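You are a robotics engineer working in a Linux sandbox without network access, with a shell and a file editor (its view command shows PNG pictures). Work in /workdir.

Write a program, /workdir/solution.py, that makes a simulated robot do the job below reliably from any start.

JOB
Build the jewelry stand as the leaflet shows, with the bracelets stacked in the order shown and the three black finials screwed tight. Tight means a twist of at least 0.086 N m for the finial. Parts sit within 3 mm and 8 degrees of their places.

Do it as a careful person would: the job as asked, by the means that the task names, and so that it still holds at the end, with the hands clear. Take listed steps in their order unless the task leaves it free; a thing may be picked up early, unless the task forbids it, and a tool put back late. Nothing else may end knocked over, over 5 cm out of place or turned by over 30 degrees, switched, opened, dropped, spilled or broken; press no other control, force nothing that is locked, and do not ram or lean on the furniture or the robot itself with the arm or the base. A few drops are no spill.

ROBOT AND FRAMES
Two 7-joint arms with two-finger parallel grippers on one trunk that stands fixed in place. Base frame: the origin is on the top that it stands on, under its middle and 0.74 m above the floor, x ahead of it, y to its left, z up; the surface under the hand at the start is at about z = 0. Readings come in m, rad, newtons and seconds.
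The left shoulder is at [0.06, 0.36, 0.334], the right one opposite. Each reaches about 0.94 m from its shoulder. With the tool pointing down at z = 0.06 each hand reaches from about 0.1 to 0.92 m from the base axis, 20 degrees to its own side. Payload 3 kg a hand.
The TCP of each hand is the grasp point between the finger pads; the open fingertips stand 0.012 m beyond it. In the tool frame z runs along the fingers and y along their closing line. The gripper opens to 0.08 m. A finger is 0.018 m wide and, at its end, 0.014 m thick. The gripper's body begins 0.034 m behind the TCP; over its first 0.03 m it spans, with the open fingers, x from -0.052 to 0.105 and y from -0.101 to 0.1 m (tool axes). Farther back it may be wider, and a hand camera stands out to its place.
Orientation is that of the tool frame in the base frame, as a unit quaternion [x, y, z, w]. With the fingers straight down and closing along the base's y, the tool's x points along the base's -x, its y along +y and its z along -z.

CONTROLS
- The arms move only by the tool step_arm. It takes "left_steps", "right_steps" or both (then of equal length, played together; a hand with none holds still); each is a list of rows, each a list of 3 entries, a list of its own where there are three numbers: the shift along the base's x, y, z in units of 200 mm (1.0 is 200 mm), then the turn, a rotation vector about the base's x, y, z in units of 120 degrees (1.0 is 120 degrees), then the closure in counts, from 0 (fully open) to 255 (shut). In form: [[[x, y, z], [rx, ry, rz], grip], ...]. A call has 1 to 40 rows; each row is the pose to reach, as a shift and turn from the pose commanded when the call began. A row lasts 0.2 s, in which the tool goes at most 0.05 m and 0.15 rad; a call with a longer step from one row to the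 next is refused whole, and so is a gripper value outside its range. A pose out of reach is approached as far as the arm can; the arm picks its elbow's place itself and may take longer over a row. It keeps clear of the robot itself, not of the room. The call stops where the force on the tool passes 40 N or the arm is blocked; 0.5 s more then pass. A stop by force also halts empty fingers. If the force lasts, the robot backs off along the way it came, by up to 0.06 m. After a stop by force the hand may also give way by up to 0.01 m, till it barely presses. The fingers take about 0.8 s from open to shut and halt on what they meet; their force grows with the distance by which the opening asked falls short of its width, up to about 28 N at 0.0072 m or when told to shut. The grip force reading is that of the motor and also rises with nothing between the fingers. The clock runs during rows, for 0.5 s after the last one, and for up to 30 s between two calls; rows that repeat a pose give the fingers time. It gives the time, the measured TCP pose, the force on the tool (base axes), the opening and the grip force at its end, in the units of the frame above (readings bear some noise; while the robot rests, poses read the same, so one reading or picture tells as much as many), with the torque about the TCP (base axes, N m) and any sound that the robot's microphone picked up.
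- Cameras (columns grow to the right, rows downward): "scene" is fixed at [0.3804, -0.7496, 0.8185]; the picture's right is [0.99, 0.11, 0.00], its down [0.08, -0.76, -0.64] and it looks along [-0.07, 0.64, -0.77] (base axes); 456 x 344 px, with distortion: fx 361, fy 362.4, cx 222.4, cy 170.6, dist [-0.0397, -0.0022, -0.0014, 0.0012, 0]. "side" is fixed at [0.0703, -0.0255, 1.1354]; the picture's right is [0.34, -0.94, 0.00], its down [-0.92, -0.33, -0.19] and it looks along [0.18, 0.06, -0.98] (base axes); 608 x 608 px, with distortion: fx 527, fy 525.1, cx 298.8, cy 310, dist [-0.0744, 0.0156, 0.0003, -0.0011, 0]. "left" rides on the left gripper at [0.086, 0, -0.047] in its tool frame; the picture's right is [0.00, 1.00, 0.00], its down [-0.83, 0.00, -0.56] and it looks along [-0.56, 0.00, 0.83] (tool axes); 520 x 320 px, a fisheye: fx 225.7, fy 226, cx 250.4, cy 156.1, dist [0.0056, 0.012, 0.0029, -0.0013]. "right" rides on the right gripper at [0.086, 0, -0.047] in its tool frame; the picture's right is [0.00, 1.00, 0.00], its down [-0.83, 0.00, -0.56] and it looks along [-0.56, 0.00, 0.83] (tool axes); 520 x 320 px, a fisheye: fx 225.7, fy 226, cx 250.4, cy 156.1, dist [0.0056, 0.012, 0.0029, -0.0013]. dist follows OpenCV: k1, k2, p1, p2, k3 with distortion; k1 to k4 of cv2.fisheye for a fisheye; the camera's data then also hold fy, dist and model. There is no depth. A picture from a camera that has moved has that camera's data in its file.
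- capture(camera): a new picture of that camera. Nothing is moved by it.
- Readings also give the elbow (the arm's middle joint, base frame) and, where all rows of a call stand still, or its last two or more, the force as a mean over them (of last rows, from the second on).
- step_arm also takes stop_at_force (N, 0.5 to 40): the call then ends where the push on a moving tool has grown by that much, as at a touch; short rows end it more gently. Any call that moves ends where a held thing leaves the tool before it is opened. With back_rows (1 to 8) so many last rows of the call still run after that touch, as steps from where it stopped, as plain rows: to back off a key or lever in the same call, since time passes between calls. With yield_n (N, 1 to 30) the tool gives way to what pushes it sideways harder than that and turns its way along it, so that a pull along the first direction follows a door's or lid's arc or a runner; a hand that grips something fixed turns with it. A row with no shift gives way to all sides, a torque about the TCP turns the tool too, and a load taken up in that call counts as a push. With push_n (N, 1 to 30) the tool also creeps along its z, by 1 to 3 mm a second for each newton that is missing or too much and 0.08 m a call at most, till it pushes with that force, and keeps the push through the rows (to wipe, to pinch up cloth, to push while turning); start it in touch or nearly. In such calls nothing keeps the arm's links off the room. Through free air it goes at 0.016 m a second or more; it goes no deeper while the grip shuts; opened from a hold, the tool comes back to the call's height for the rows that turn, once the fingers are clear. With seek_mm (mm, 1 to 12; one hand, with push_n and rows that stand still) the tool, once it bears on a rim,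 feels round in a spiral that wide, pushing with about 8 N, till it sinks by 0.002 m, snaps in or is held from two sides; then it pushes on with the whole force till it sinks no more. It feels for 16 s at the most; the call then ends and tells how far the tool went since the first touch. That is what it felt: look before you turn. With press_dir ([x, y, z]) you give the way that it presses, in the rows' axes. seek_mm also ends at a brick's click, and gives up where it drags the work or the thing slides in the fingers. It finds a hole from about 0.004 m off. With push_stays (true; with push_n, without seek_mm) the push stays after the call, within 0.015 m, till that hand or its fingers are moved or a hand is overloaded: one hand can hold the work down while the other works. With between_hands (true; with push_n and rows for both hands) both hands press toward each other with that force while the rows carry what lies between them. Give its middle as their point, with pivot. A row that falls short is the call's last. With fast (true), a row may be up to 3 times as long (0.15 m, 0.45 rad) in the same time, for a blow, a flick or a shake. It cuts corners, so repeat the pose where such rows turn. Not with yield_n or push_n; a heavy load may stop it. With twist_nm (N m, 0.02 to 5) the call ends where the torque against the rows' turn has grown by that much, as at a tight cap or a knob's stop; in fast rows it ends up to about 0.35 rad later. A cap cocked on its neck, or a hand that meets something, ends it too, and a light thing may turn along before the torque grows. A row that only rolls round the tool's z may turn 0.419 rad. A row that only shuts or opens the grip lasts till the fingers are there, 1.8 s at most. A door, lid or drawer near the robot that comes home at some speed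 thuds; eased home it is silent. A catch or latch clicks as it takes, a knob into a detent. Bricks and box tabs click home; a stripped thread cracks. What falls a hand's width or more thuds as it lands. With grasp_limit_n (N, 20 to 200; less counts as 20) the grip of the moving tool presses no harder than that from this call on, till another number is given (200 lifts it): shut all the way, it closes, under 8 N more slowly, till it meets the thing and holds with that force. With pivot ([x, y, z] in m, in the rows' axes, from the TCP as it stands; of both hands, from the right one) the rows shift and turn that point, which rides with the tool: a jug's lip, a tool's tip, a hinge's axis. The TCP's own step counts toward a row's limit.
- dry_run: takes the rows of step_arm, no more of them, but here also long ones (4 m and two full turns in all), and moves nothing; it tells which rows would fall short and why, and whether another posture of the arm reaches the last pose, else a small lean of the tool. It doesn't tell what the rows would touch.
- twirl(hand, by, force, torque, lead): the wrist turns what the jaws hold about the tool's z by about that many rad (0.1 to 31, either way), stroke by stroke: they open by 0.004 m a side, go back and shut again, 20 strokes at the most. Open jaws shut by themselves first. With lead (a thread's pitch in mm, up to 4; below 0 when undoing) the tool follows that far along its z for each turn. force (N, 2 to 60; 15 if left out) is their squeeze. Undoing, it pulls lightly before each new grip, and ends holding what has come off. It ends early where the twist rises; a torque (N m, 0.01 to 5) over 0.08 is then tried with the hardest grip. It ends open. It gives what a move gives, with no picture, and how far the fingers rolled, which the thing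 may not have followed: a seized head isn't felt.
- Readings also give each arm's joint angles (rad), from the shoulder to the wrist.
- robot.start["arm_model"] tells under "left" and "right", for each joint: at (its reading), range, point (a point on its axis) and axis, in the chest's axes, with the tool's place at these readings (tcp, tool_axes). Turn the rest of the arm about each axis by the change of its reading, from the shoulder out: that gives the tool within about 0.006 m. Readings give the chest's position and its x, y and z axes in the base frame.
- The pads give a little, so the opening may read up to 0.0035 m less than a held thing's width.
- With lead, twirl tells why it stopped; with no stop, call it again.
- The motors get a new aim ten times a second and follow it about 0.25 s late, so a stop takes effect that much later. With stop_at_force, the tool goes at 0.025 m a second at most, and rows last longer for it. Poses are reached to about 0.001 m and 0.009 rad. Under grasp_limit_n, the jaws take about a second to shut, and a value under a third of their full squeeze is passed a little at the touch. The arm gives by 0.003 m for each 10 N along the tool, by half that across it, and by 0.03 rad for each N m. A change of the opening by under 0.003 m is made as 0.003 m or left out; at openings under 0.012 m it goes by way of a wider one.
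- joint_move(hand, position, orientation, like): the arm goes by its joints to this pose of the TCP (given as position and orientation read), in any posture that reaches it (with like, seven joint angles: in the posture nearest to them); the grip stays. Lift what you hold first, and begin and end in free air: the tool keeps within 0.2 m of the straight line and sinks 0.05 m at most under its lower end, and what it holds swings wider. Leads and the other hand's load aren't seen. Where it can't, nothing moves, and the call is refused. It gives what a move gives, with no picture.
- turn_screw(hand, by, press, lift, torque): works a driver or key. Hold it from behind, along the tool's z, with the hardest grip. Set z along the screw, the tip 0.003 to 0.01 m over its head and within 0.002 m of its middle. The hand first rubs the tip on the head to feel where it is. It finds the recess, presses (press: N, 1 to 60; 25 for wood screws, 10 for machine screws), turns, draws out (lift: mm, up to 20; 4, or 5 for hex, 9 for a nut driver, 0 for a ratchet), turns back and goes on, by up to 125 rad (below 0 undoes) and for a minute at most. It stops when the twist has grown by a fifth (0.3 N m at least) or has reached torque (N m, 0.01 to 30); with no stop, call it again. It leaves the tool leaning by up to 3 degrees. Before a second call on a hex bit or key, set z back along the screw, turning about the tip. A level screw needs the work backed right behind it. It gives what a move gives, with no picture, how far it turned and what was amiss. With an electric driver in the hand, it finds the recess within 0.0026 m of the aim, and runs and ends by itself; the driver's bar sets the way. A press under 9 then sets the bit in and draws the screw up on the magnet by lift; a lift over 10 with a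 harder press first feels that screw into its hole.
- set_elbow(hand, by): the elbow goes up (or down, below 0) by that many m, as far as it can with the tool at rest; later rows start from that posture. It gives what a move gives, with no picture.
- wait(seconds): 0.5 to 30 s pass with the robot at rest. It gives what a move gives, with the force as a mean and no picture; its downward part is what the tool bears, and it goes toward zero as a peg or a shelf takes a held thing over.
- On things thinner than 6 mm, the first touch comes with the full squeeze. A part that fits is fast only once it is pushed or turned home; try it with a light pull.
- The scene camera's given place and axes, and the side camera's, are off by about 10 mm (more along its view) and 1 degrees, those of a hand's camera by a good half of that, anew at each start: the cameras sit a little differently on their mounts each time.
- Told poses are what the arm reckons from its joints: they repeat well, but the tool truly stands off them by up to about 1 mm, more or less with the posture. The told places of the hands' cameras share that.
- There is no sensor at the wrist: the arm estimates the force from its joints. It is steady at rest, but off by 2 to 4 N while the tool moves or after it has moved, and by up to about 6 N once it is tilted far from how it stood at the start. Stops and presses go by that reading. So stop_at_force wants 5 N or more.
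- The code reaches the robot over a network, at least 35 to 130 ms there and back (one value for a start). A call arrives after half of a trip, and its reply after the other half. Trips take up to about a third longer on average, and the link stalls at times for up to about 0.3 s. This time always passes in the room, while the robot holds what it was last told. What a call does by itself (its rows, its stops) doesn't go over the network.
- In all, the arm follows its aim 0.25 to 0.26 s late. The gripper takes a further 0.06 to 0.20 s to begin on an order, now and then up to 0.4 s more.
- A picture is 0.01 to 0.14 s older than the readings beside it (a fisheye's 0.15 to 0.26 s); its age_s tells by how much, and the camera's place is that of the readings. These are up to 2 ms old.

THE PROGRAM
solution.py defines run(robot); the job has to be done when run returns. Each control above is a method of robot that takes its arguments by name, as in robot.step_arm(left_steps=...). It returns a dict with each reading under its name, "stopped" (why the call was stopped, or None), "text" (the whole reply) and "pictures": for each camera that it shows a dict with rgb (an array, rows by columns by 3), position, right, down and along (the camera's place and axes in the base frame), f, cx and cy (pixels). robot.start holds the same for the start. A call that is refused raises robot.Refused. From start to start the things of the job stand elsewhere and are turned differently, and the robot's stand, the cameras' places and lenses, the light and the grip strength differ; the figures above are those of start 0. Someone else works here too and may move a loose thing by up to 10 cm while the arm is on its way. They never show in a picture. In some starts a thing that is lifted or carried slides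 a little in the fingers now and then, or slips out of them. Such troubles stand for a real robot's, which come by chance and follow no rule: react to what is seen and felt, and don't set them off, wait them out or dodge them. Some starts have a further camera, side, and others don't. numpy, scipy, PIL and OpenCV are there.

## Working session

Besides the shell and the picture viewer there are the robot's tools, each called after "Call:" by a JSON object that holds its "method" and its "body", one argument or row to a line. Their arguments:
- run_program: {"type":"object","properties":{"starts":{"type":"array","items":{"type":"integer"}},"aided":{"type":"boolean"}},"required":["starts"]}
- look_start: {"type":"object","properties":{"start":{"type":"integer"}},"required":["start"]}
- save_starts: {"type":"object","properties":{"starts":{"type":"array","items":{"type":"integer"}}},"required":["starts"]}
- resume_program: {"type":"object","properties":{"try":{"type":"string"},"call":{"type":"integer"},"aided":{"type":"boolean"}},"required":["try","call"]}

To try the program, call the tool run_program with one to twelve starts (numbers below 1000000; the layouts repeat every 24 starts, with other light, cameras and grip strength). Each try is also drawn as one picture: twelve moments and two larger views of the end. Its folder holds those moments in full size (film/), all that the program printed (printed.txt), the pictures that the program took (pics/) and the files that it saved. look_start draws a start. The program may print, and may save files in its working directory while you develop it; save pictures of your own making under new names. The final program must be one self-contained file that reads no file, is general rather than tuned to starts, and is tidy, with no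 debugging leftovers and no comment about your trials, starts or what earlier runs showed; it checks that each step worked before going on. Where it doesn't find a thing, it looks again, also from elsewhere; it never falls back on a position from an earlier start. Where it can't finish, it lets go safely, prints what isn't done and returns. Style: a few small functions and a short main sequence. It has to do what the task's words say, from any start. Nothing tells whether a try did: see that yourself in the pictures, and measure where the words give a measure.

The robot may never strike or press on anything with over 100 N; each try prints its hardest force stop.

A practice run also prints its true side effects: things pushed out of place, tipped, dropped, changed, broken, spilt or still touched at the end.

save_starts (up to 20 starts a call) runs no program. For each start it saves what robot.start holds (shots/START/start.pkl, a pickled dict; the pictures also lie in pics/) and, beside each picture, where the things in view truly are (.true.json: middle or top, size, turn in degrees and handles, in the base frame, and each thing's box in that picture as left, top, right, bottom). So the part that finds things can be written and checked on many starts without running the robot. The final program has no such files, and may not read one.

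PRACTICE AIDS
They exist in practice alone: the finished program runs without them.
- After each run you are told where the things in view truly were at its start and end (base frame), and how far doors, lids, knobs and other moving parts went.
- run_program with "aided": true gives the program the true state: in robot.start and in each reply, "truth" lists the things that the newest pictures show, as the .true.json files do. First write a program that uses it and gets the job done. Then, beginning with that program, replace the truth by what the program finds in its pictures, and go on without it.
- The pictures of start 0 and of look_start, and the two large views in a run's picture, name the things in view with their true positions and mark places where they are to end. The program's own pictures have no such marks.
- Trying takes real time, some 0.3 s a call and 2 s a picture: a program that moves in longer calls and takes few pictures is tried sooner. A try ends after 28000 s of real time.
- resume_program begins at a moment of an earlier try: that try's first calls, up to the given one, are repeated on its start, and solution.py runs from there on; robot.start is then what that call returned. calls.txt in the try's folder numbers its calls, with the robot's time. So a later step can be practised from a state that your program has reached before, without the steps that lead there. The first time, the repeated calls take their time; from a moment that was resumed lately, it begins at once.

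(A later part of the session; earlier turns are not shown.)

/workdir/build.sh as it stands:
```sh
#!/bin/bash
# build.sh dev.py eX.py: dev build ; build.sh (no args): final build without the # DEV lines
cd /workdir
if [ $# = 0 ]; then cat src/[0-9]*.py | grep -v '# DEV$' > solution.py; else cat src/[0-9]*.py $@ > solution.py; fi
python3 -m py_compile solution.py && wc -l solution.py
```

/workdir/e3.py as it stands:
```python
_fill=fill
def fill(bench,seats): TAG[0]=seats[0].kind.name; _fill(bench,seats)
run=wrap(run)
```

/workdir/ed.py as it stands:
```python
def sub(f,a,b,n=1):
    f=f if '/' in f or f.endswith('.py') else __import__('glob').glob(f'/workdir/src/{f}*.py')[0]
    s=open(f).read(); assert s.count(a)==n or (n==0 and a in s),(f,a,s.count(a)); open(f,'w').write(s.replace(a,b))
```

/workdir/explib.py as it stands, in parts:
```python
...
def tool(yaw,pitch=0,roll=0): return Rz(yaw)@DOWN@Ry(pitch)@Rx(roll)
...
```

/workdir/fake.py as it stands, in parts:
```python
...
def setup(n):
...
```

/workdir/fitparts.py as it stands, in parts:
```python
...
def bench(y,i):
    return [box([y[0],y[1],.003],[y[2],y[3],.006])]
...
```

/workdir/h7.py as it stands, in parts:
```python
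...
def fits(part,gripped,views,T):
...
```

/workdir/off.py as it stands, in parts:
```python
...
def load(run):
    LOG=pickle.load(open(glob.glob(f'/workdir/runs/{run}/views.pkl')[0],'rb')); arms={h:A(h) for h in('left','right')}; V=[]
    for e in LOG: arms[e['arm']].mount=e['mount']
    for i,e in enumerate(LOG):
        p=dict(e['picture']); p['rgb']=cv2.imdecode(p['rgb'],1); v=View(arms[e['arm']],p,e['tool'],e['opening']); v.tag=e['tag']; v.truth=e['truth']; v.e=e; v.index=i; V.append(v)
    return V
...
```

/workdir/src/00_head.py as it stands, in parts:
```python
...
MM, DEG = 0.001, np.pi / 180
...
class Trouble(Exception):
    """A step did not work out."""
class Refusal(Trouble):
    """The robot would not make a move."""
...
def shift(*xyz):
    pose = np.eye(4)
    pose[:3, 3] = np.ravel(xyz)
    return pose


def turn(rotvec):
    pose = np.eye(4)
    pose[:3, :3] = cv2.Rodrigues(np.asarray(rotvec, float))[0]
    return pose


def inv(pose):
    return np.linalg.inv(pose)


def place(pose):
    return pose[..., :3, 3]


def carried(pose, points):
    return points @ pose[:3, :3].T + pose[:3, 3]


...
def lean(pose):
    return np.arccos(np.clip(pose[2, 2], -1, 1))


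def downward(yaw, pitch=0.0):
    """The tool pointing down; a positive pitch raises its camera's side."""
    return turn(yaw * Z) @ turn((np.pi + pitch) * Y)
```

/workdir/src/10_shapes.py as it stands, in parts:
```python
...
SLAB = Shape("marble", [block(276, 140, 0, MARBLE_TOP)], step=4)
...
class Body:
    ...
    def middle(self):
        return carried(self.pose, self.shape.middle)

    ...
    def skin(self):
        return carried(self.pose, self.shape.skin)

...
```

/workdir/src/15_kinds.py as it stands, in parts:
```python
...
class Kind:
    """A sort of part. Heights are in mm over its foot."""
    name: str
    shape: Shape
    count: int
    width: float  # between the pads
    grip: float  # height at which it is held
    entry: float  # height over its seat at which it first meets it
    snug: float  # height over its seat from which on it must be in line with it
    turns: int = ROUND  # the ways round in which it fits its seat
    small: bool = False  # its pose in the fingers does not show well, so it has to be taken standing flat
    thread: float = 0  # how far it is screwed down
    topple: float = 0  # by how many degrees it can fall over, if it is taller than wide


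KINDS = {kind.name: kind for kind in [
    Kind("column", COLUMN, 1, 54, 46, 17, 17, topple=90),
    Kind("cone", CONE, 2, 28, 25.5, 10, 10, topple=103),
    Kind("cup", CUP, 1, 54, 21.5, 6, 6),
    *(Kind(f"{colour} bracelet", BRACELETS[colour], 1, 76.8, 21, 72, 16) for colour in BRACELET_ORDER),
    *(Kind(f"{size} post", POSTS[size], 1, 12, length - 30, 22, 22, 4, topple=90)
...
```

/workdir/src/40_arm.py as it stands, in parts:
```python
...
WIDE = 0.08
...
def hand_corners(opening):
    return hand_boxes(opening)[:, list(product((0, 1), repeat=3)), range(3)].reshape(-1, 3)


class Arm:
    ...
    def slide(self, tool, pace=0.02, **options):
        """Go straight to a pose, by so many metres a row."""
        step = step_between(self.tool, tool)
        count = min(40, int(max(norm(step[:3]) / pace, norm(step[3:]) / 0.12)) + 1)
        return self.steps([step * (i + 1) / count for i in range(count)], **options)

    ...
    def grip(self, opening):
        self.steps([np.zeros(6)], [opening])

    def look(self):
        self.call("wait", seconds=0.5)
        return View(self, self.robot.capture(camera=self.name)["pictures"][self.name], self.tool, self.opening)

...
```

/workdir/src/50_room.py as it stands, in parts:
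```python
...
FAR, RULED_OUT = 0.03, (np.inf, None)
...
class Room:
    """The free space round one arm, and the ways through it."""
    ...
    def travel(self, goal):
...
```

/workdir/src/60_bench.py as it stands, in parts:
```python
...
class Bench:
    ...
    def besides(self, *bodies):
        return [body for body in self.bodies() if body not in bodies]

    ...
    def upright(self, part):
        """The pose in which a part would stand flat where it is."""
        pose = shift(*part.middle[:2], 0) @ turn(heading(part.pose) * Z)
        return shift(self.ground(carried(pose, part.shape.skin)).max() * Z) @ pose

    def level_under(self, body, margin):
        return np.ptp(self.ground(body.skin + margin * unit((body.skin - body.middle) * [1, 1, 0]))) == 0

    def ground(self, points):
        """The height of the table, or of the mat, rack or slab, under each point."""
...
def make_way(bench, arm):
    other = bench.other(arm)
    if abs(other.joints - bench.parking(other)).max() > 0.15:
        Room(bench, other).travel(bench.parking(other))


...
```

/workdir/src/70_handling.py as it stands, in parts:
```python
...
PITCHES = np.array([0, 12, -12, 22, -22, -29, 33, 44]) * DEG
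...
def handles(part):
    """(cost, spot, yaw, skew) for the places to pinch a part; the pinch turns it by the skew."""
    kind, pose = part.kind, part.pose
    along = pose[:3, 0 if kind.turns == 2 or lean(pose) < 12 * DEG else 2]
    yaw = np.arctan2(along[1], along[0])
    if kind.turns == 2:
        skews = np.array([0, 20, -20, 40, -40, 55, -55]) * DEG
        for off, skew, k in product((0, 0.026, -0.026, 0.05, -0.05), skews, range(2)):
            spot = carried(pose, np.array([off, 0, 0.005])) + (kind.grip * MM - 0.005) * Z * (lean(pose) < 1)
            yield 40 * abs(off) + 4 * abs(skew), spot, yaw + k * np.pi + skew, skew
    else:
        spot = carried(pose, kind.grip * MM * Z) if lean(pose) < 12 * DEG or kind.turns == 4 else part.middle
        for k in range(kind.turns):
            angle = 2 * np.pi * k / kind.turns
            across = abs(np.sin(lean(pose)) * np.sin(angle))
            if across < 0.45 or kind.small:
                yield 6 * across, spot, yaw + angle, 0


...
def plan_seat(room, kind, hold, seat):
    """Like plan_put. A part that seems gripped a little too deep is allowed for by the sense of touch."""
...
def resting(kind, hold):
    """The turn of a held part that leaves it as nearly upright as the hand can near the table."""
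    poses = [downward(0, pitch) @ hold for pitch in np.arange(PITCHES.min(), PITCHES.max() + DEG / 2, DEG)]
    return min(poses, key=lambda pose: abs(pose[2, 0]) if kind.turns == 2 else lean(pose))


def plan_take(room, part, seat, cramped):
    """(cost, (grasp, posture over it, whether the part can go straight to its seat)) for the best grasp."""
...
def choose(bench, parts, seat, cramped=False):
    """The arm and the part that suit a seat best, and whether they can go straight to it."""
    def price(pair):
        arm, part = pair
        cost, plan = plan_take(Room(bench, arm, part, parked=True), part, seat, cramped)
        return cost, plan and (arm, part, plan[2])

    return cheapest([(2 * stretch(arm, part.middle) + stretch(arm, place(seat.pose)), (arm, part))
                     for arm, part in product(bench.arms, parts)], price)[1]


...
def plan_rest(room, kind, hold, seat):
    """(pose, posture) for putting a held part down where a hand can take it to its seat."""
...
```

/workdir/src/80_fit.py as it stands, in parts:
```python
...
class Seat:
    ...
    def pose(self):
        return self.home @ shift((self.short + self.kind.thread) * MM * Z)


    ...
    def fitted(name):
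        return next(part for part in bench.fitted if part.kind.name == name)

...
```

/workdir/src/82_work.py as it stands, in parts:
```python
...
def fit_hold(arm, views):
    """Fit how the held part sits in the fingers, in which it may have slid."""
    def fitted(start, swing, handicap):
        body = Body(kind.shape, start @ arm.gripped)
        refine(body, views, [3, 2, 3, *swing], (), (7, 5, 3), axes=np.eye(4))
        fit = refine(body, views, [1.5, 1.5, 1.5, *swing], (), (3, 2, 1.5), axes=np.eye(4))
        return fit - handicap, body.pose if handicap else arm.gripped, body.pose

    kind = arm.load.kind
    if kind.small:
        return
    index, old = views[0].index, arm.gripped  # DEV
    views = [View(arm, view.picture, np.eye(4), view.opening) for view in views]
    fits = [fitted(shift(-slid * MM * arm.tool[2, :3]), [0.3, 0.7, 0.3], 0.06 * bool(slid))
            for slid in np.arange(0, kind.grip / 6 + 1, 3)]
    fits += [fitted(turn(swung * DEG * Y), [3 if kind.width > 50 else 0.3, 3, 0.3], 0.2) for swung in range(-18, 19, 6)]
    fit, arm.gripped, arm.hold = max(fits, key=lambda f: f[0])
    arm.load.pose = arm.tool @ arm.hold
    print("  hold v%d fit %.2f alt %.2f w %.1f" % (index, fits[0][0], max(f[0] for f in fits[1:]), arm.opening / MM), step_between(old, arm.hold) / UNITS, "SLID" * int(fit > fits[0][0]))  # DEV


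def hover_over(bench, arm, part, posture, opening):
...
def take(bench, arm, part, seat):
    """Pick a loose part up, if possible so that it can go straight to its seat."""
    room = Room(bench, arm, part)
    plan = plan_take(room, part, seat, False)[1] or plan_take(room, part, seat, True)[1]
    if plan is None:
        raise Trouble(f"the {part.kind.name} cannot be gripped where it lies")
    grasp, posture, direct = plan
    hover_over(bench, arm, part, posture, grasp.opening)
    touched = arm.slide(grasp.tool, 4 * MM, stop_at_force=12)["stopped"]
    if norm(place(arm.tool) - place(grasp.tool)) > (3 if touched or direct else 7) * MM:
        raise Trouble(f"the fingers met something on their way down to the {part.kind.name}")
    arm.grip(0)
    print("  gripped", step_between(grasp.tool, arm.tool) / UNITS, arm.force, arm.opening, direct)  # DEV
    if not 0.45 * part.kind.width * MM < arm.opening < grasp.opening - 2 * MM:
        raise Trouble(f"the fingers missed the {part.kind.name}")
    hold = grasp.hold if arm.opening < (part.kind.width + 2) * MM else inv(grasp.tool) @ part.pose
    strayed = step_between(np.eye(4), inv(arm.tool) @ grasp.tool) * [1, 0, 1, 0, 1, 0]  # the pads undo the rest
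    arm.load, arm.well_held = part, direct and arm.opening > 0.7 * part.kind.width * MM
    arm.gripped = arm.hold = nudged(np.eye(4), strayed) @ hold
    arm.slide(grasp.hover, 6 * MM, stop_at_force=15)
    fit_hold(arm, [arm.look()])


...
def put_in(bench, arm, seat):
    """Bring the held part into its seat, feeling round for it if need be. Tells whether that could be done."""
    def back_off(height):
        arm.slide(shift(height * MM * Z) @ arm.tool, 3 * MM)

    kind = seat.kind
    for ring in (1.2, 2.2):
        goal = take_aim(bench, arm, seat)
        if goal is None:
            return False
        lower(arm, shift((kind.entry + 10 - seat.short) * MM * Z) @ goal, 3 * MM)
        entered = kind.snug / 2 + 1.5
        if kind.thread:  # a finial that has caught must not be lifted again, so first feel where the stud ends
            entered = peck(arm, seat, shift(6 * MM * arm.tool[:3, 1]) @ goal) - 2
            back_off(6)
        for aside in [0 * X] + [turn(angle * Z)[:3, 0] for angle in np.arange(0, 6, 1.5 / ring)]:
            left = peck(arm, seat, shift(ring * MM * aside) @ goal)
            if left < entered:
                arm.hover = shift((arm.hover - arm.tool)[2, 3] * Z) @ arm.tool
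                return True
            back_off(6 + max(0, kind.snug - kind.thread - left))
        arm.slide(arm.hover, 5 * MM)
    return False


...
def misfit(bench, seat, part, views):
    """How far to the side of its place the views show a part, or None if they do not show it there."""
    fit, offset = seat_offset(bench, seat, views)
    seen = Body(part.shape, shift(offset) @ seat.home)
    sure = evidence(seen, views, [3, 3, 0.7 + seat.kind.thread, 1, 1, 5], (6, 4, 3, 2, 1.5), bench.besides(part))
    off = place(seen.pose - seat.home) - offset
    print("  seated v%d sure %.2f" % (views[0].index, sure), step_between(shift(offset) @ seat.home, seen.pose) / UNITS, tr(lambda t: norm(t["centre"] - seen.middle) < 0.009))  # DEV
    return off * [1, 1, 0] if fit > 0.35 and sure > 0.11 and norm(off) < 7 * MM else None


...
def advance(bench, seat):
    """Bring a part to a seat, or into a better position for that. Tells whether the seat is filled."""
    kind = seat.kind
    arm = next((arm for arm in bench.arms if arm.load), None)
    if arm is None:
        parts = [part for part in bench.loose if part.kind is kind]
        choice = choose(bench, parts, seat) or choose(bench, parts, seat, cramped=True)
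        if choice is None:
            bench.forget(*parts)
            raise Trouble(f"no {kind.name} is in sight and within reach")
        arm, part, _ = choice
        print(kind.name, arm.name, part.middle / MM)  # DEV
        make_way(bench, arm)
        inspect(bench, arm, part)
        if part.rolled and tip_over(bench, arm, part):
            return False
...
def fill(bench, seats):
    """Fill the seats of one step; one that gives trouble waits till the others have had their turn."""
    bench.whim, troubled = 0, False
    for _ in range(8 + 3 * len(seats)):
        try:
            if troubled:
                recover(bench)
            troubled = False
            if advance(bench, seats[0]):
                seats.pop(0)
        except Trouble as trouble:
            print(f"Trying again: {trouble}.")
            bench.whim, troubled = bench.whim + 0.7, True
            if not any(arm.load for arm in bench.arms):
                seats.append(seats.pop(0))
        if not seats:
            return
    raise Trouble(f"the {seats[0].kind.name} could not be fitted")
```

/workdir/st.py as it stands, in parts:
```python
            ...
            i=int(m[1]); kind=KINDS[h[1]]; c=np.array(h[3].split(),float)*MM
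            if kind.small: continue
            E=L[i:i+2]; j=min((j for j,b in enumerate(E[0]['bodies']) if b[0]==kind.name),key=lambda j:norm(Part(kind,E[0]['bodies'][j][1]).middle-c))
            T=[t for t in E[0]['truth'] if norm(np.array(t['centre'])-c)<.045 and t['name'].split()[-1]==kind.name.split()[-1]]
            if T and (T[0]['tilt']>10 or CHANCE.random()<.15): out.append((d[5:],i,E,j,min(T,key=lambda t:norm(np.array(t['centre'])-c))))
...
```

View /tmp/a.png

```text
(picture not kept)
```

```bash
cd /workdir && cat > ed1.py <<'EOF'
from ed import sub
sub('00','''class Refusal(Trouble):
    """The robot would not make a move."""
''','''class Refusal(Trouble):
    """The robot would not make a move."""


class Slip(Trouble):
    """A part has left the fingers."""
''')
sub('40','raise Trouble(f"the {lost.kind.name} slipped','raise Slip(f"the {lost.kind.name} slipped')
sub('50','''        to_things = self.tree.query(middles[:, links], distance_upper_bound=0.1 + FAR)[0] - radii[links]
''','''        to_things = self.tree.query(middles[:, links], distance_upper_bound=0.1 + FAR)[0]
        to_things = np.minimum(to_things, middles[:, links, 2]) - radii[links]
''')
sub('70','''    across = np.linspace(-1, 1, 19)''','''    if kind.turns == 4:  # the pads turn a post till they lie on its faces
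        squeezed = squeezed @ turn((np.pi / 4 - (np.arctan2(*tool[:3, 1] @ squeezed[:3, :2]) + np.pi / 4) % (np.pi / 2)) * Z)
    across = np.linspace(-1, 1, 19)''')
EOF
python3 ed1.py; for r in 027 029 032; do grep -h -B0 'peck left' runs/${r}_*/printed.txt | awk '{print int($3)}'; done | sort -n | uniq -c | tr -s ' ' | tr '\n' ';'; grep -n -B6 -A6 'sure 0.14' runs/032_start55/printed.txt | grep -v '##' | tr -s ' ' | cut -c1-150 | head -40
```

```text
 1 -3; 13 -2; 60 -1; 441 0; 39 1; 8 2; 36 3; 6 4; 7 5; 5 6; 12 7; 1 8; 4 9; 2 10; 3 12; 3 13; 2 15; 5 16; 7 17; 6 18; 23 19; 31 20; 15 21; 4 22; 1 23; 1 24; 1 25; 2 26; 8 27;117- peck left 13.1 [-2.3 1.8 1.2] [ 0.15 0.24 13.07 -0.22 -0.02 0.01]
118- peck left 13.3 [-1.5 1.6 -0.5] [ 0.53 -0. 13.27 -0.22 -0.02 0.01]
119- hold v85 fit 0.62 alt 0.43 w 26.6 [ 1. -0.04 -1.55 -0.06 0.23 0.03] 
120- carrier fit 0.57 [0.23 0.94 0.44] v85
121- peck left 5.8 [-0.1 1.6 1.1] [-0.52 0.46 5.82 0.15 0.06 -0.1 ]
122- carrier fit 0.67 [0.48 1.11 0.57] v87
123: seated v87 sure 0.14 [-0.12 -2.69 1.4 0.68 -1.59 -0.18] 
124-cone left [331.23 115.63 56.81]
125- settle v88 fit 0.68 lean 6.1 off flat 4.2 [338.61 101.15 50.97]
126-Trying again: the cone cannot be gripped where it lies.
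127- base gain -0.00 [ 0.99 0.04 0. -0. -0. -0.17]
128- stock tall 0.64 medi 0.75 shor 0.62 red 0.61 yell 0.92 teal 0.88 bar 0.68 bar 0.59 bar 0.73 fini 0.41 fini 0.55 fini 0.46 cone 0.64
129-Trying again: no cone is in sight and within reach.
```

```bash
cd /workdir && cat > t11.py <<'EOF'
import glob,re,collections,numpy as np
D=collections.defaultdict(list); S=collections.defaultdict(list)
for f in glob.glob('runs/02[5-9]_*/printed.txt')+glob.glob('runs/03*_*/printed.txt'):
    k=None; last=None
    for l in open(f):
        m=re.match(r'([a-z ]+) (left|right) \[',l)
        if m: k=m[1].split()[-1]; last=None
        m=re.match(r'\s+peck left (\S+)',l)
        if m: last=float(m[1])
        m=re.match(r'\s+seated v\d+ sure (\S+)',l)
        if m and last is not None: D[k].append(last); S[k].append(float(m[1])); last=None
for k in D: print(k,len(D[k]),'left',np.sort(D[k])[[0,1,-4,-3,-2,-1]],'sure',np.sort(S[k])[:6])
EOF
python3 t11.py; sed -n 95,124p runs/032_start55/printed.txt | grep -v '##' | tr -s ' ' | cut -c1-120
```

```text
cone 67 left [0.  0.1 1.4 1.4 1.7 5.8] sure [0.14 0.38 0.47 0.49 0.49 0.5 ]
column 34 left [ 0.2  0.2  1.2  1.4  9.6 33.3] sure [0.41 0.42 0.45 0.46 0.46 0.48]
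cup 34 left [0.1 0.4 2.8 3.1 3.4 4.3] sure [0.45 0.49 0.51 0.51 0.52 0.52]
bracelet 97 left [-0.5 -0.5  1.8  1.8  2.   2.2] sure [0.04 0.07 0.18 0.19 0.19 0.2 ]
post 84 left [-3.  -2.7  0.2  0.3  0.3  0.4] sure [0.16 0.16 0.17 0.17 0.18 0.19]
bar 85 left [-3.9 -2.8  1.4  1.4  1.8  2.4] sure [0.01 0.11 0.15 0.15 0.17 0.17]
 peck left 0.9 [-0.3 0.1 1.5] [0.51 0.18 0.87 0.16 0.2 0.01]
 carrier fit 0.80 [-0.84 0.72 0.56] v68
 seated v68 sure 0.54 [ 0.55 0.27 0.62 0.33 -0.05 0.02] cup(319,-98,27 y15 t0)
cone left [400.72 187.38 34.81]
 settle v69 fit 0.89 lean 0.4 off flat 1.2 [400.57 187.53 36.1 ]
 hover v71 sure 0.47 pitch -24
 gripped [ 0.13 0.13 0.43 0.15 -0.35 0.14] [ 0.4 0.5 -0.1] 0.0264 True
 hold v72 fit 0.87 alt 0.66 w 26.4 [-0.97 0.03 -0.15 -0.22 0.01 0.1 ] 
Trying again: the cone slipped out of the fingers.
 base gain -0.00 [ 0.38 0.56 0. 0. -0. -0.28]
 stock tall 0.73 medi 0.73 shor 0.70 cone 0.55 red 0.61 yell 0.90 teal 0.87 bar 0.70 bar 0.59 bar 0.72 fini 0.44 fini 0.
cone right [507.04 101.73 39.73]
 settle v79 fit 0.49 lean 0.8 off flat 0.7 [505.98 99.7 34.55]
 hover v81 sure 0.20 pitch -12
 gripped [ 0.04 0.68 -0.3 -0.18 -0.29 -0.1 ] [0.1 1.2 0.2] 0.0266 True
 hold v82 fit 0.37 alt 0.41 w 26.6 [ 5.39 -0.56 -2.05 -0.08 19.32 0.03] SLID
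 hold v83 fit 0.48 alt 0.33 w 26.6 [-0.51 0.11 0.4 -0.06 0.09 0.03] 
 carrier fit 0.59 [0.23 1.07 0.55] v83
 peck left 13.1 [-0.9 1.6 -0.1] [ 0.27 0.55 13.07 -0.22 -0.02 0.01]
 peck left 12.9 [-0.2 1.5 0.7] [-0.53 1.15 12.87 -0.22 -0.02 0.01]
 peck left 12.6 [-0.9 1.5 1.4] [-1.21 0.41 12.57 -0.22 -0.02 0.01]
 peck left 12.4 [-0.6 1.9 0.8] [-0.47 0.33 12.37 -0.22 -0.02 0.01]
 peck left 13.1 [-2.3 1.8 1.2] [ 0.15 0.24 13.07 -0.22 -0.02 0.01]
 peck left 13.3 [-1.5 1.6 -0.5] [ 0.53 -0. 13.27 -0.22 -0.02 0.01]
 hold v85 fit 0.62 alt 0.43 w 26.6 [ 1. -0.04 -1.55 -0.06 0.23 0.03] 
 carrier fit 0.57 [0.23 0.94 0.44] v85
 peck left 5.8 [-0.1 1.6 1.1] [-0.52 0.46 5.82 0.15 0.06 -0.1 ]
 carrier fit 0.67 [0.48 1.11 0.57] v87
 seated v87 sure 0.14 [-0.12 -2.69 1.4 0.68 -1.59 -0.18] 
cone left [331.23 115.63 56.81]
```

```bash
cd /workdir && cat > ed1.py <<'EOF'
from ed import sub
sub('70','''        squeezed = squeezed @ turn((np.pi / 4 - (np.arctan2(*tool[:3, 1] @ squeezed[:3, :2]) + np.pi / 4) % (np.pi / 2)) * Z)
''','''        askew = np.arctan2(*tool[:3, 1] @ squeezed[:3, 1::-1])
        squeezed = squeezed @ turn(((askew + np.pi / 4) % (np.pi / 2) - np.pi / 4) * Z)
''')
sub('15','''    topple: float = 0  # by how many degrees it can fall over, if it is taller than wide
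''','''    topple: float = 0  # by how many degrees it can fall over, if it is taller than wide
    proof: float = 0.11  # the evidence by which it counts as seen in its place
''')
sub('15','17, 17, topple=90)','17, 17, topple=90, proof=0.2)')
sub('15','topple=103)','topple=103, proof=0.23)')
sub('15','21.5, 6, 6)','21.5, 6, 6, proof=0.2)')
sub('82','sure > 0.11 and','sure > part.kind.proof and')
sub('82','''    """Fit how the held part sits in the fingers, in which it may have slid."""''','''    """Fit how the held part sits in the fingers, in which it may have slid or swung. Tells whether that shows."""''')
sub('82','''    if kind.small:
        return
''','''    if kind.small:
        return True
''')
sub('82','''    fits += [fitted(turn(swung * DEG * Y), [3 if kind.width > 50 else 0.3, 3, 0.3], 0.2) for swung in range(-18, 19, 6)]
''','''    widest = 90 if kind.topple and fits[0][0] < 0.5 else 18
    fits += [fitted(turn(swung * DEG * Y), [3 if kind.width > 50 else 0.3, 3, 0.3], 0.2)
             for swung in range(-widest, widest + 1, 6)]
''')
sub('82','''"SLID" * int(fit > fits[0][0]))  # DEV
''','''"SLID" * int(fit > fits[0][0]))  # DEV
    return fit > 0.42 - 0.1 * arm.load.moves
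''')
sub('82','''    arm.slide(grasp.hover, 6 * MM, stop_at_force=15)
    fit_hold(arm, [arm.look()])
''','''    arm.slide(grasp.hover, 6 * MM, stop_at_force=15)
    arm.well_held &= fit_hold(arm, [arm.look()])
''')
sub('82','''            if not any(arm.load for arm in bench.arms):
                seats.append''','''            if not (isinstance(trouble, Slip) or any(arm.load for arm in bench.arms)):
                seats.append''')
sub('82','''            back_off(6 + max(0, kind.snug - kind.thread - left))
''','''            back_off(6 + max(0, kind.snug - kind.thread - left))
            if left > kind.entry + 8:
                break
''')
sub('70','''    """The turn of a held part that leaves it as nearly upright as the hand can near the table."""
    poses = [downward(0, pitch) @ hold for pitch in np.arange(PITCHES.min(), PITCHES.max() + DEG / 2, DEG)]
    return min(poses, key=lambda pose: abs(pose[2, 0]) if kind.turns == 2 else lean(pose))
''','''    """The turn in which to put a held part down: as nearly upright as the hand can, or lying if it would topple."""
    def allowed(pitch):
        hand, part = (carried(downward(0, pitch), points)[:, 2].min()
                      for points in (hand_corners(WIDE), carried(hold, kind.shape.skin)))
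        return PITCHES.min() <= pitch <= PITCHES.max() or hand > part + 3 * MM

    poses = [downward(0, pitch) @ hold for pitch in filter(allowed, np.arange(-38, 56) * DEG)]
    best = min(poses, key=lambda pose: abs(pose[2, 0]) if kind.turns == 2 else lean(pose))
    if kind.topple and lean(best) > min(0.5, kind.width * MM / 2 / kind.shape.middle[2]):
        return min(poses, key=lambda pose: abs(lean(pose) - kind.topple * DEG))
    return best
''')
sub('70','''    """The arm and the part that suit a seat best, and whether they can go straight to it."""
    def price(pair):
        arm, part = pair
        cost, plan = plan_take(Room(bench, arm, part, parked=True), part, seat, cramped)
        return cost, plan and (arm, part, plan[2])
''','''    """The arm and the part that suit a seat best, and whether they can go straight to it."""
    def price(pair):
        arm, part = pair
        cost, plan = plan_take(Room(bench, arm, part, parked=True), part, seat, cramped)
        return cost, plan and (arm, part, plan[2])
''')
sub('82','''        choice = choose(bench, parts, seat) or choose(bench, parts, seat, cramped=True)
''','''        in_the_way = [part for part in parts if bench.on_base(part)]
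        choices = (choose(bench, some, seat, cramped) for some, cramped in product((in_the_way, parts), (False, True)))
        choice = next(filter(None, choices), None)
''')
sub('60','''    def level_under(''','''    def on_base(self, part):
        return (abs(carried(inv(self.base.pose), part.skin)) < SLAB.skin.max(0))[:, :2].all(1).any()

    def level_under(''')
sub('70','''        spot = carried(pose, kind.grip * MM * Z) if lean(pose) < 12 * DEG or kind.turns == 4 else part.middle
        for k in range(kind.turns):
            angle = 2 * np.pi * k / kind.turns
            across = abs(np.sin(lean(pose)) * np.sin(angle))
            if across < 0.45 or kind.small:
                yield 6 * across, spot, yaw + angle, 0
''','''        height = kind.grip * MM if lean(pose) < 12 * DEG or kind.turns == 4 else kind.shape.middle[2]
        shares = (1, 0.75, 0.5) if kind.topple and lean(pose) > 30 * DEG else (1,)
        for share, angle in product(shares, np.arange(kind.turns) * 2 * np.pi / kind.turns):
            across = abs(np.sin(lean(pose)) * np.sin(angle))
            if across < 0.45 or kind.small:
                yield 6 * across + 6 * (1 - share), carried(pose, share * height * Z), yaw + angle, 0
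''')
EOF
python3 ed1.py; ./build.sh dev.py e3.py; awk 'length>120 && !/# DEV$/ {print FILENAME": "FNR}' src/*.py; cat t3.py t9.py; grep -n "def layout" -A8 *.py | head -20
```

```text
1948 solution.py
src/60_bench.py: 312
from fake import *
import io,contextlib,off
for n in map(int,sys.argv[1:]):
    r,b=setup(n); t=time.time(); out=[]
    for seat in (s for step in leaflet(b) for s in step):
        k=seat.kind; ps=[p for p in b.loose if p.kind is k]
        if not ps: continue
        p=ps[0]; o=k.name[:4]; arm=b.arms[0]
        try:
          with contextlib.redirect_stdout(io.StringIO()):
            for i in range(4):
                arm,p,_=choose(b,ps,seat) or choose(b,ps,seat,True) or Room(b,arm).travel(None); o+=arm.name[0].upper(); make_way(b,arm)
                g,q,direct=plan_take(Room(b,arm,p),p,seat,False)[1] or plan_take(Room(b,arm,p),p,seat,True)[1] or Room(b,arm).travel(None); arm.grip(g.opening); Room(b,arm).travel(q); arm.slide(g.tool); arm.load,arm.hold=p,g.hold; arm.grip(k.width*MM); arm.slide(g.hover)
                pit=round(np.arcsin(g.tool[2,0])/DEG); o+=('p%d'%pit if pit else '')+('o%d'%(g.hold[0,3]*1000) if k.name=='bar' and abs(g.hold[0,3])>.012 else '')+('w%d'%(g.opening*1000) if g.opening>(k.width+14)*MM else '')
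                room=Room(b,arm)
                pose,q=plan_seat(room,k,g.hold,seat)[1] if direct else plan_rest(room,k,g.hold,seat)
                room.travel(q); h=arm.tool; arm.slide(pose@inv(g.hold)); arm.load=None; arm.grip(min(.08,k.width*MM+.01)); arm.slide(h)
                if direct: break
                o+='[%d,%d l%d]'%(*p.middle[:2]*1000,lean(p.pose)/DEG); p.pose=b.upright(p); p.moves+=1
        except Trouble as e: o+=' !!%s %s load %s gap %.1f'%(e,p.middle*1000,bool(arm.load),Room(b,arm).gap(arm.joints)*1000); arm.load=None
        p.pose=seat.home; b.loose.remove(p); b.fitted.append(p)
        if len(o)>5: out.append(o)
    print(n,'sim %.0f cpu %.0f'%(r.t,time.time()-t),*out,flush=True)
from fake import *
name=sys.argv[1]; rg=np.random.default_rng(1); r,b=setup(0); k=KINDS[name]
for seat in (s for st in leaflet(b) for s in st):
    if seat.kind is k and seat.carrier.kind.name=='medium post': break
    p=[p for p in b.loose if p.kind is seat.kind][0]; p.pose=seat.home; b.loose.remove(p); b.fitted.append(p)
b.loose=[]; t0=time.time(); ok=[]
while time.time()-t0<500:
    xy=rg.uniform([.18,-.3],[.52,.2]); R=turn(rg.uniform(0,6.3)*Z)@turn(np.pi/2*X*(rg.random()<.6)); p=Part(k,shift(*xy,0)@R@shift(-k.shape.middle))
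    if not b.level_under(p,.001): continue
    p.pose=shift((b.ground(p.skin)-p.skin[:,2]).max()*Z)@p.pose
    if min(cKDTree(o.skin[o.skin[:,2]>p.skin[:,2].min()+.002]).query(p.skin)[0].min() for o in b.bodies() if o.skin[:,2].max()>p.skin[:,2].min()+.003)<.003: continue
    b.loose=[p]; c=0 if choose(b,[p],seat) else 1 if choose(b,[p],seat,True) else 2; b.loose=[]; ok.append(c)
    if c==2: print(name,'FAIL',(p.middle*1000).round(),'lean %.0f'%(lean(p.pose)/DEG),flush=True)
print(name,np.bincount(ok))
lay.py:2:def layout(robot): return min(LAY,key=lambda n:norm(np.subtract(LAY[n],robot.start["left_position"])))
```

```bash
cd /workdir && python3 - <<'EOF'
from ed import sub
sub('60','''        turns = [now @ turn(by) for by in (np.outer(range(4), np.pi / 8 * Z) if lean(now) < 0.3 else (0 * Y, np.pi * Y))]
''','''        turns = [now @ turn(k * np.pi / 8 * Z) for k in range(4)] if lean(now) < 0.3 else [now, now @ turn(np.pi * Y)]
''')
EOF
cat > t12.py <<'EOF'
# random lying parts: kinematic take / set down / seat
from fake import *
import io,contextlib
name=sys.argv[1]; rg=np.random.default_rng(int(sys.argv[2])); k=KINDS[name]; t0=time.time(); res=[]
while time.time()-t0<float(sys.argv[3]):
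    n=int(rg.integers(24)); r,b=setup(n); skip=name=='cone' and rg.random()<.5
    for seat in (s for st in leaflet(b) for s in st):
        if seat.kind is k and not skip: break
        if seat.kind is k: skip=False
        p=[p for p in b.loose if p.kind is seat.kind][0]; p.pose=seat.home; b.loose.remove(p); b.fitted.append(p)
    p=[p for p in b.loose if p.kind is k][0]; was=p.middle
    for _ in range(300):
        xy=(was+rg.random()*(place(seat.home)-was))[:2]+rg.normal(0,.04,2); p.pose=shift(*xy,0)@turn(rg.uniform(0,6.3)*Z)@turn(k.topple*DEG*Y)@shift(-k.shape.middle)
        if not b.level_under(p,-.003): continue
        p.pose=shift((b.ground(p.skin)-p.skin[:,2]).max()*Z)@p.pose
        if min(cKDTree(o.skin[o.skin[:,2]>p.skin[:,2].min()+.002]).query(p.skin)[0].min() for o in b.besides(p) if o.skin[:,2].max()>p.skin[:,2].min()+.003)>.003: break
    else: continue
    o='%d %s '%(n,(p.middle*1000).round()); t=time.time(); ok=False
    try:
      with contextlib.redirect_stdout(io.StringIO()):
        for i in range(5):
            arm,p,_=choose(b,[p],seat) or choose(b,[p],seat,True) or (_ for _ in ()).throw(Trouble('no grasp')); o+=' '+arm.name[0].upper(); make_way(b,arm)
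            g,q,direct=plan_take(Room(b,arm,p),p,seat,False)[1] or plan_take(Room(b,arm,p),p,seat,True)[1] or (_ for _ in ()).throw(Trouble('no grasp 2')); arm.grip(g.opening); Room(b,arm).travel(q); arm.slide(g.tool); arm.load,arm.hold=p,g.hold; arm.grip(k.width*MM); arm.slide(g.hover)
            o+='p%d h%d'%(round(np.arcsin(g.tool[2,0])/DEG),inv(g.hold)[2,3]*1000)
            room=Room(b,arm)
            pose,q=plan_seat(room,k,g.hold,seat)[1] if direct else plan_rest(room,k,g.hold,seat)
            room.travel(q); h=arm.tool; arm.slide(pose@inv(g.hold)); arm.load=None; arm.grip(min(.08,k.width*MM+.01)); arm.slide(h)
            o+='>p%d'%round(np.arcsin(arm.tool[2,0])/DEG)
            if direct: ok=True; break
            o+='[l%d]'%(lean(p.pose)/DEG); p.moves+=1
            if lean(p.pose)<.6: p.pose=b.upright(p)
    except Trouble as e: o+=' !!%s'%e
    res.append(ok); print(o,'cpu %.0f'%(time.time()-t),'' if ok else 'FAIL',flush=True)
print(name,sum(res),len(res))
EOF
(timeout 560 python3 t12.py cone 1 400 > /tmp/c.txt 2>&1 &) ; timeout 560 python3 t12.py "medium post" 1 400 > /tmp/p.txt 2>&1; sleep 5; cat /tmp/c.txt /tmp/p.txt
```

```text
11 [364. -52.  34.]  Rp-22 h27>p55[l26] Rp0 h25>p0 cpu 13 
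12 [355.  -4.  34.]  Lp-29 h27>p55[l19] Lp0 h25>p0 cpu 13 
2 [354. -55.  34.]  Rp-5 h7>p-5[l102] Rp-12 h13>p-12[l102] Rp-12 h20>p-12[l102] Rp12 h27>p12[l102] Rp0 h28>p0[l102] cpu 92 FAIL
10 [ 413. -101.   16.]  Rp33 h9>p33[l103] Rp-29 h13>p52[l26] Rp0 h25>p0 cpu 13 
8 [264. 247.  34.]  Lp44 h27>p-38[l20] Rp0 h25>p0 cpu 7 
14 [335. -28.  34.]  Rp-29 h26>p55[l24] Rp0 h25>p0 cpu 11 
22 [451. -29.  16.]  Rp0 h23>p0[l103] Lp-22 h27>p55[l26] Lp0 h25>p0 cpu 8 
0 [385. -90.  34.]  Rp-29 h26>p55[l24] Rp0 h25>p0 cpu 8 
21 [349. 172.  34.]  Rp-22 h27>p55[l26] Rp0 h25>p0 cpu 6 
6 [390. 242.  16.]  Lp-29 h27>p55[l19] Lp0 h25>p0 cpu 12 
13 [358.  13.  34.]  Rp-29 h26>p55[l24] Rp0 h25>p0 cpu 6 
8 [279. 203.  34.]  Lp-29 h20>p55[l19] Rp0 h25>p0 cpu 6 
19 [356.  60.  34.]  Lp44 h26>p-38[l25] Rp22 h25>p22 cpu 12 
2 [ 324. -108.   34.]  Lp44 h26>p-38[l25] Lp0 h25>p0 cpu 4 
15 [ 387. -108.   34.]  Rp-29 h13>p52[l26] Rp0 h25>p0 cpu 6 
9 [361.  25.  34.]  Lp-29 h19>p55[l24] Lp0 h25>p0 cpu 4 
9 [289.  35.  34.]  Rp2 h6>p2[l102] Rp0 h28>p0[l102] Rp0 h28>p0[l102] Rp0 h28>p0[l102] Rp0 h28>p0[l102] cpu 75 FAIL
0 [337.  16.  34.]  Rp0 h27>p0[l102] Rp-22 h27>p55[l26] Rp0 h25>p0 cpu 10 
11 [ 343. -164.   34.]  Rp44 h27>p-38[l21] Rp0 h25>p0 cpu 6 
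13 [333. -41.  34.]  Lp-29 h27>p55[l19] Rp-12 h25>p-12 cpu 11 
3 [412. 126.  16.]  Lp-29 h26>p55[l24] Lp0 h25>p0 cpu 5 
2 [421. 116.  16.]  Lp24 h17>p24[l102] Lp-29 h27>p55[l18] Lp0 h25>p0 cpu 57 
21 [328. -36.  16.]  Lp12 h14>p12[l103] Lp-22 h27>p55[l26] Rp0 h25>p0 cpu 18 
cone 21 23
11 [365. -68.  30.]  !!no grasp cpu 52 FAIL
12 [408. 215.  12.]  !!no grasp cpu 1 FAIL
20 [411. 308.  12.]  Lp10 h145>p-80 cpu 36 
3 [392. 241.  12.]  Lp-13 h109 !!the left arm has no clear way cpu 55 FAIL
9 [440.  37.  12.]  !!no grasp cpu 34 FAIL
20 [451. 245.  12.]  !!no grasp cpu 34 FAIL
17 [441. 115.  12.]  !!no grasp cpu 22 FAIL
15 [437. -18.  12.]  !!no grasp cpu 1 FAIL
23 [421. 108.  12.]  !!no grasp cpu 29 FAIL
0 [365. -97.  30.]  Rp12 h70>p12[l90] Rp-12 h69>p78 cpu 3 
20 [396. 402.  12.]  Lp0 h140>p90 cpu 2 
23 [418. 280.  12.]  Lp1 h145>p89 cpu 20 
8 [356.  97.  12.]  Lp0 h140>p90 cpu 2 
5 [441.  63.  12.]  !!no grasp cpu 33 FAIL
22 [462.  21.  12.]  !!no grasp cpu 26 FAIL
13 [554. 294.   6.]  Lp0 h140>p90 cpu 3 
21 [400. 359.  12.]  !!no grasp cpu 4 FAIL
12 [448. -75.  12.]  Lp28 h66>p28[l90] Rp33 h139>p-57 cpu 35 
2 [387. 173.  12.]  !!no grasp cpu 44 FAIL
medium post 7 19
```

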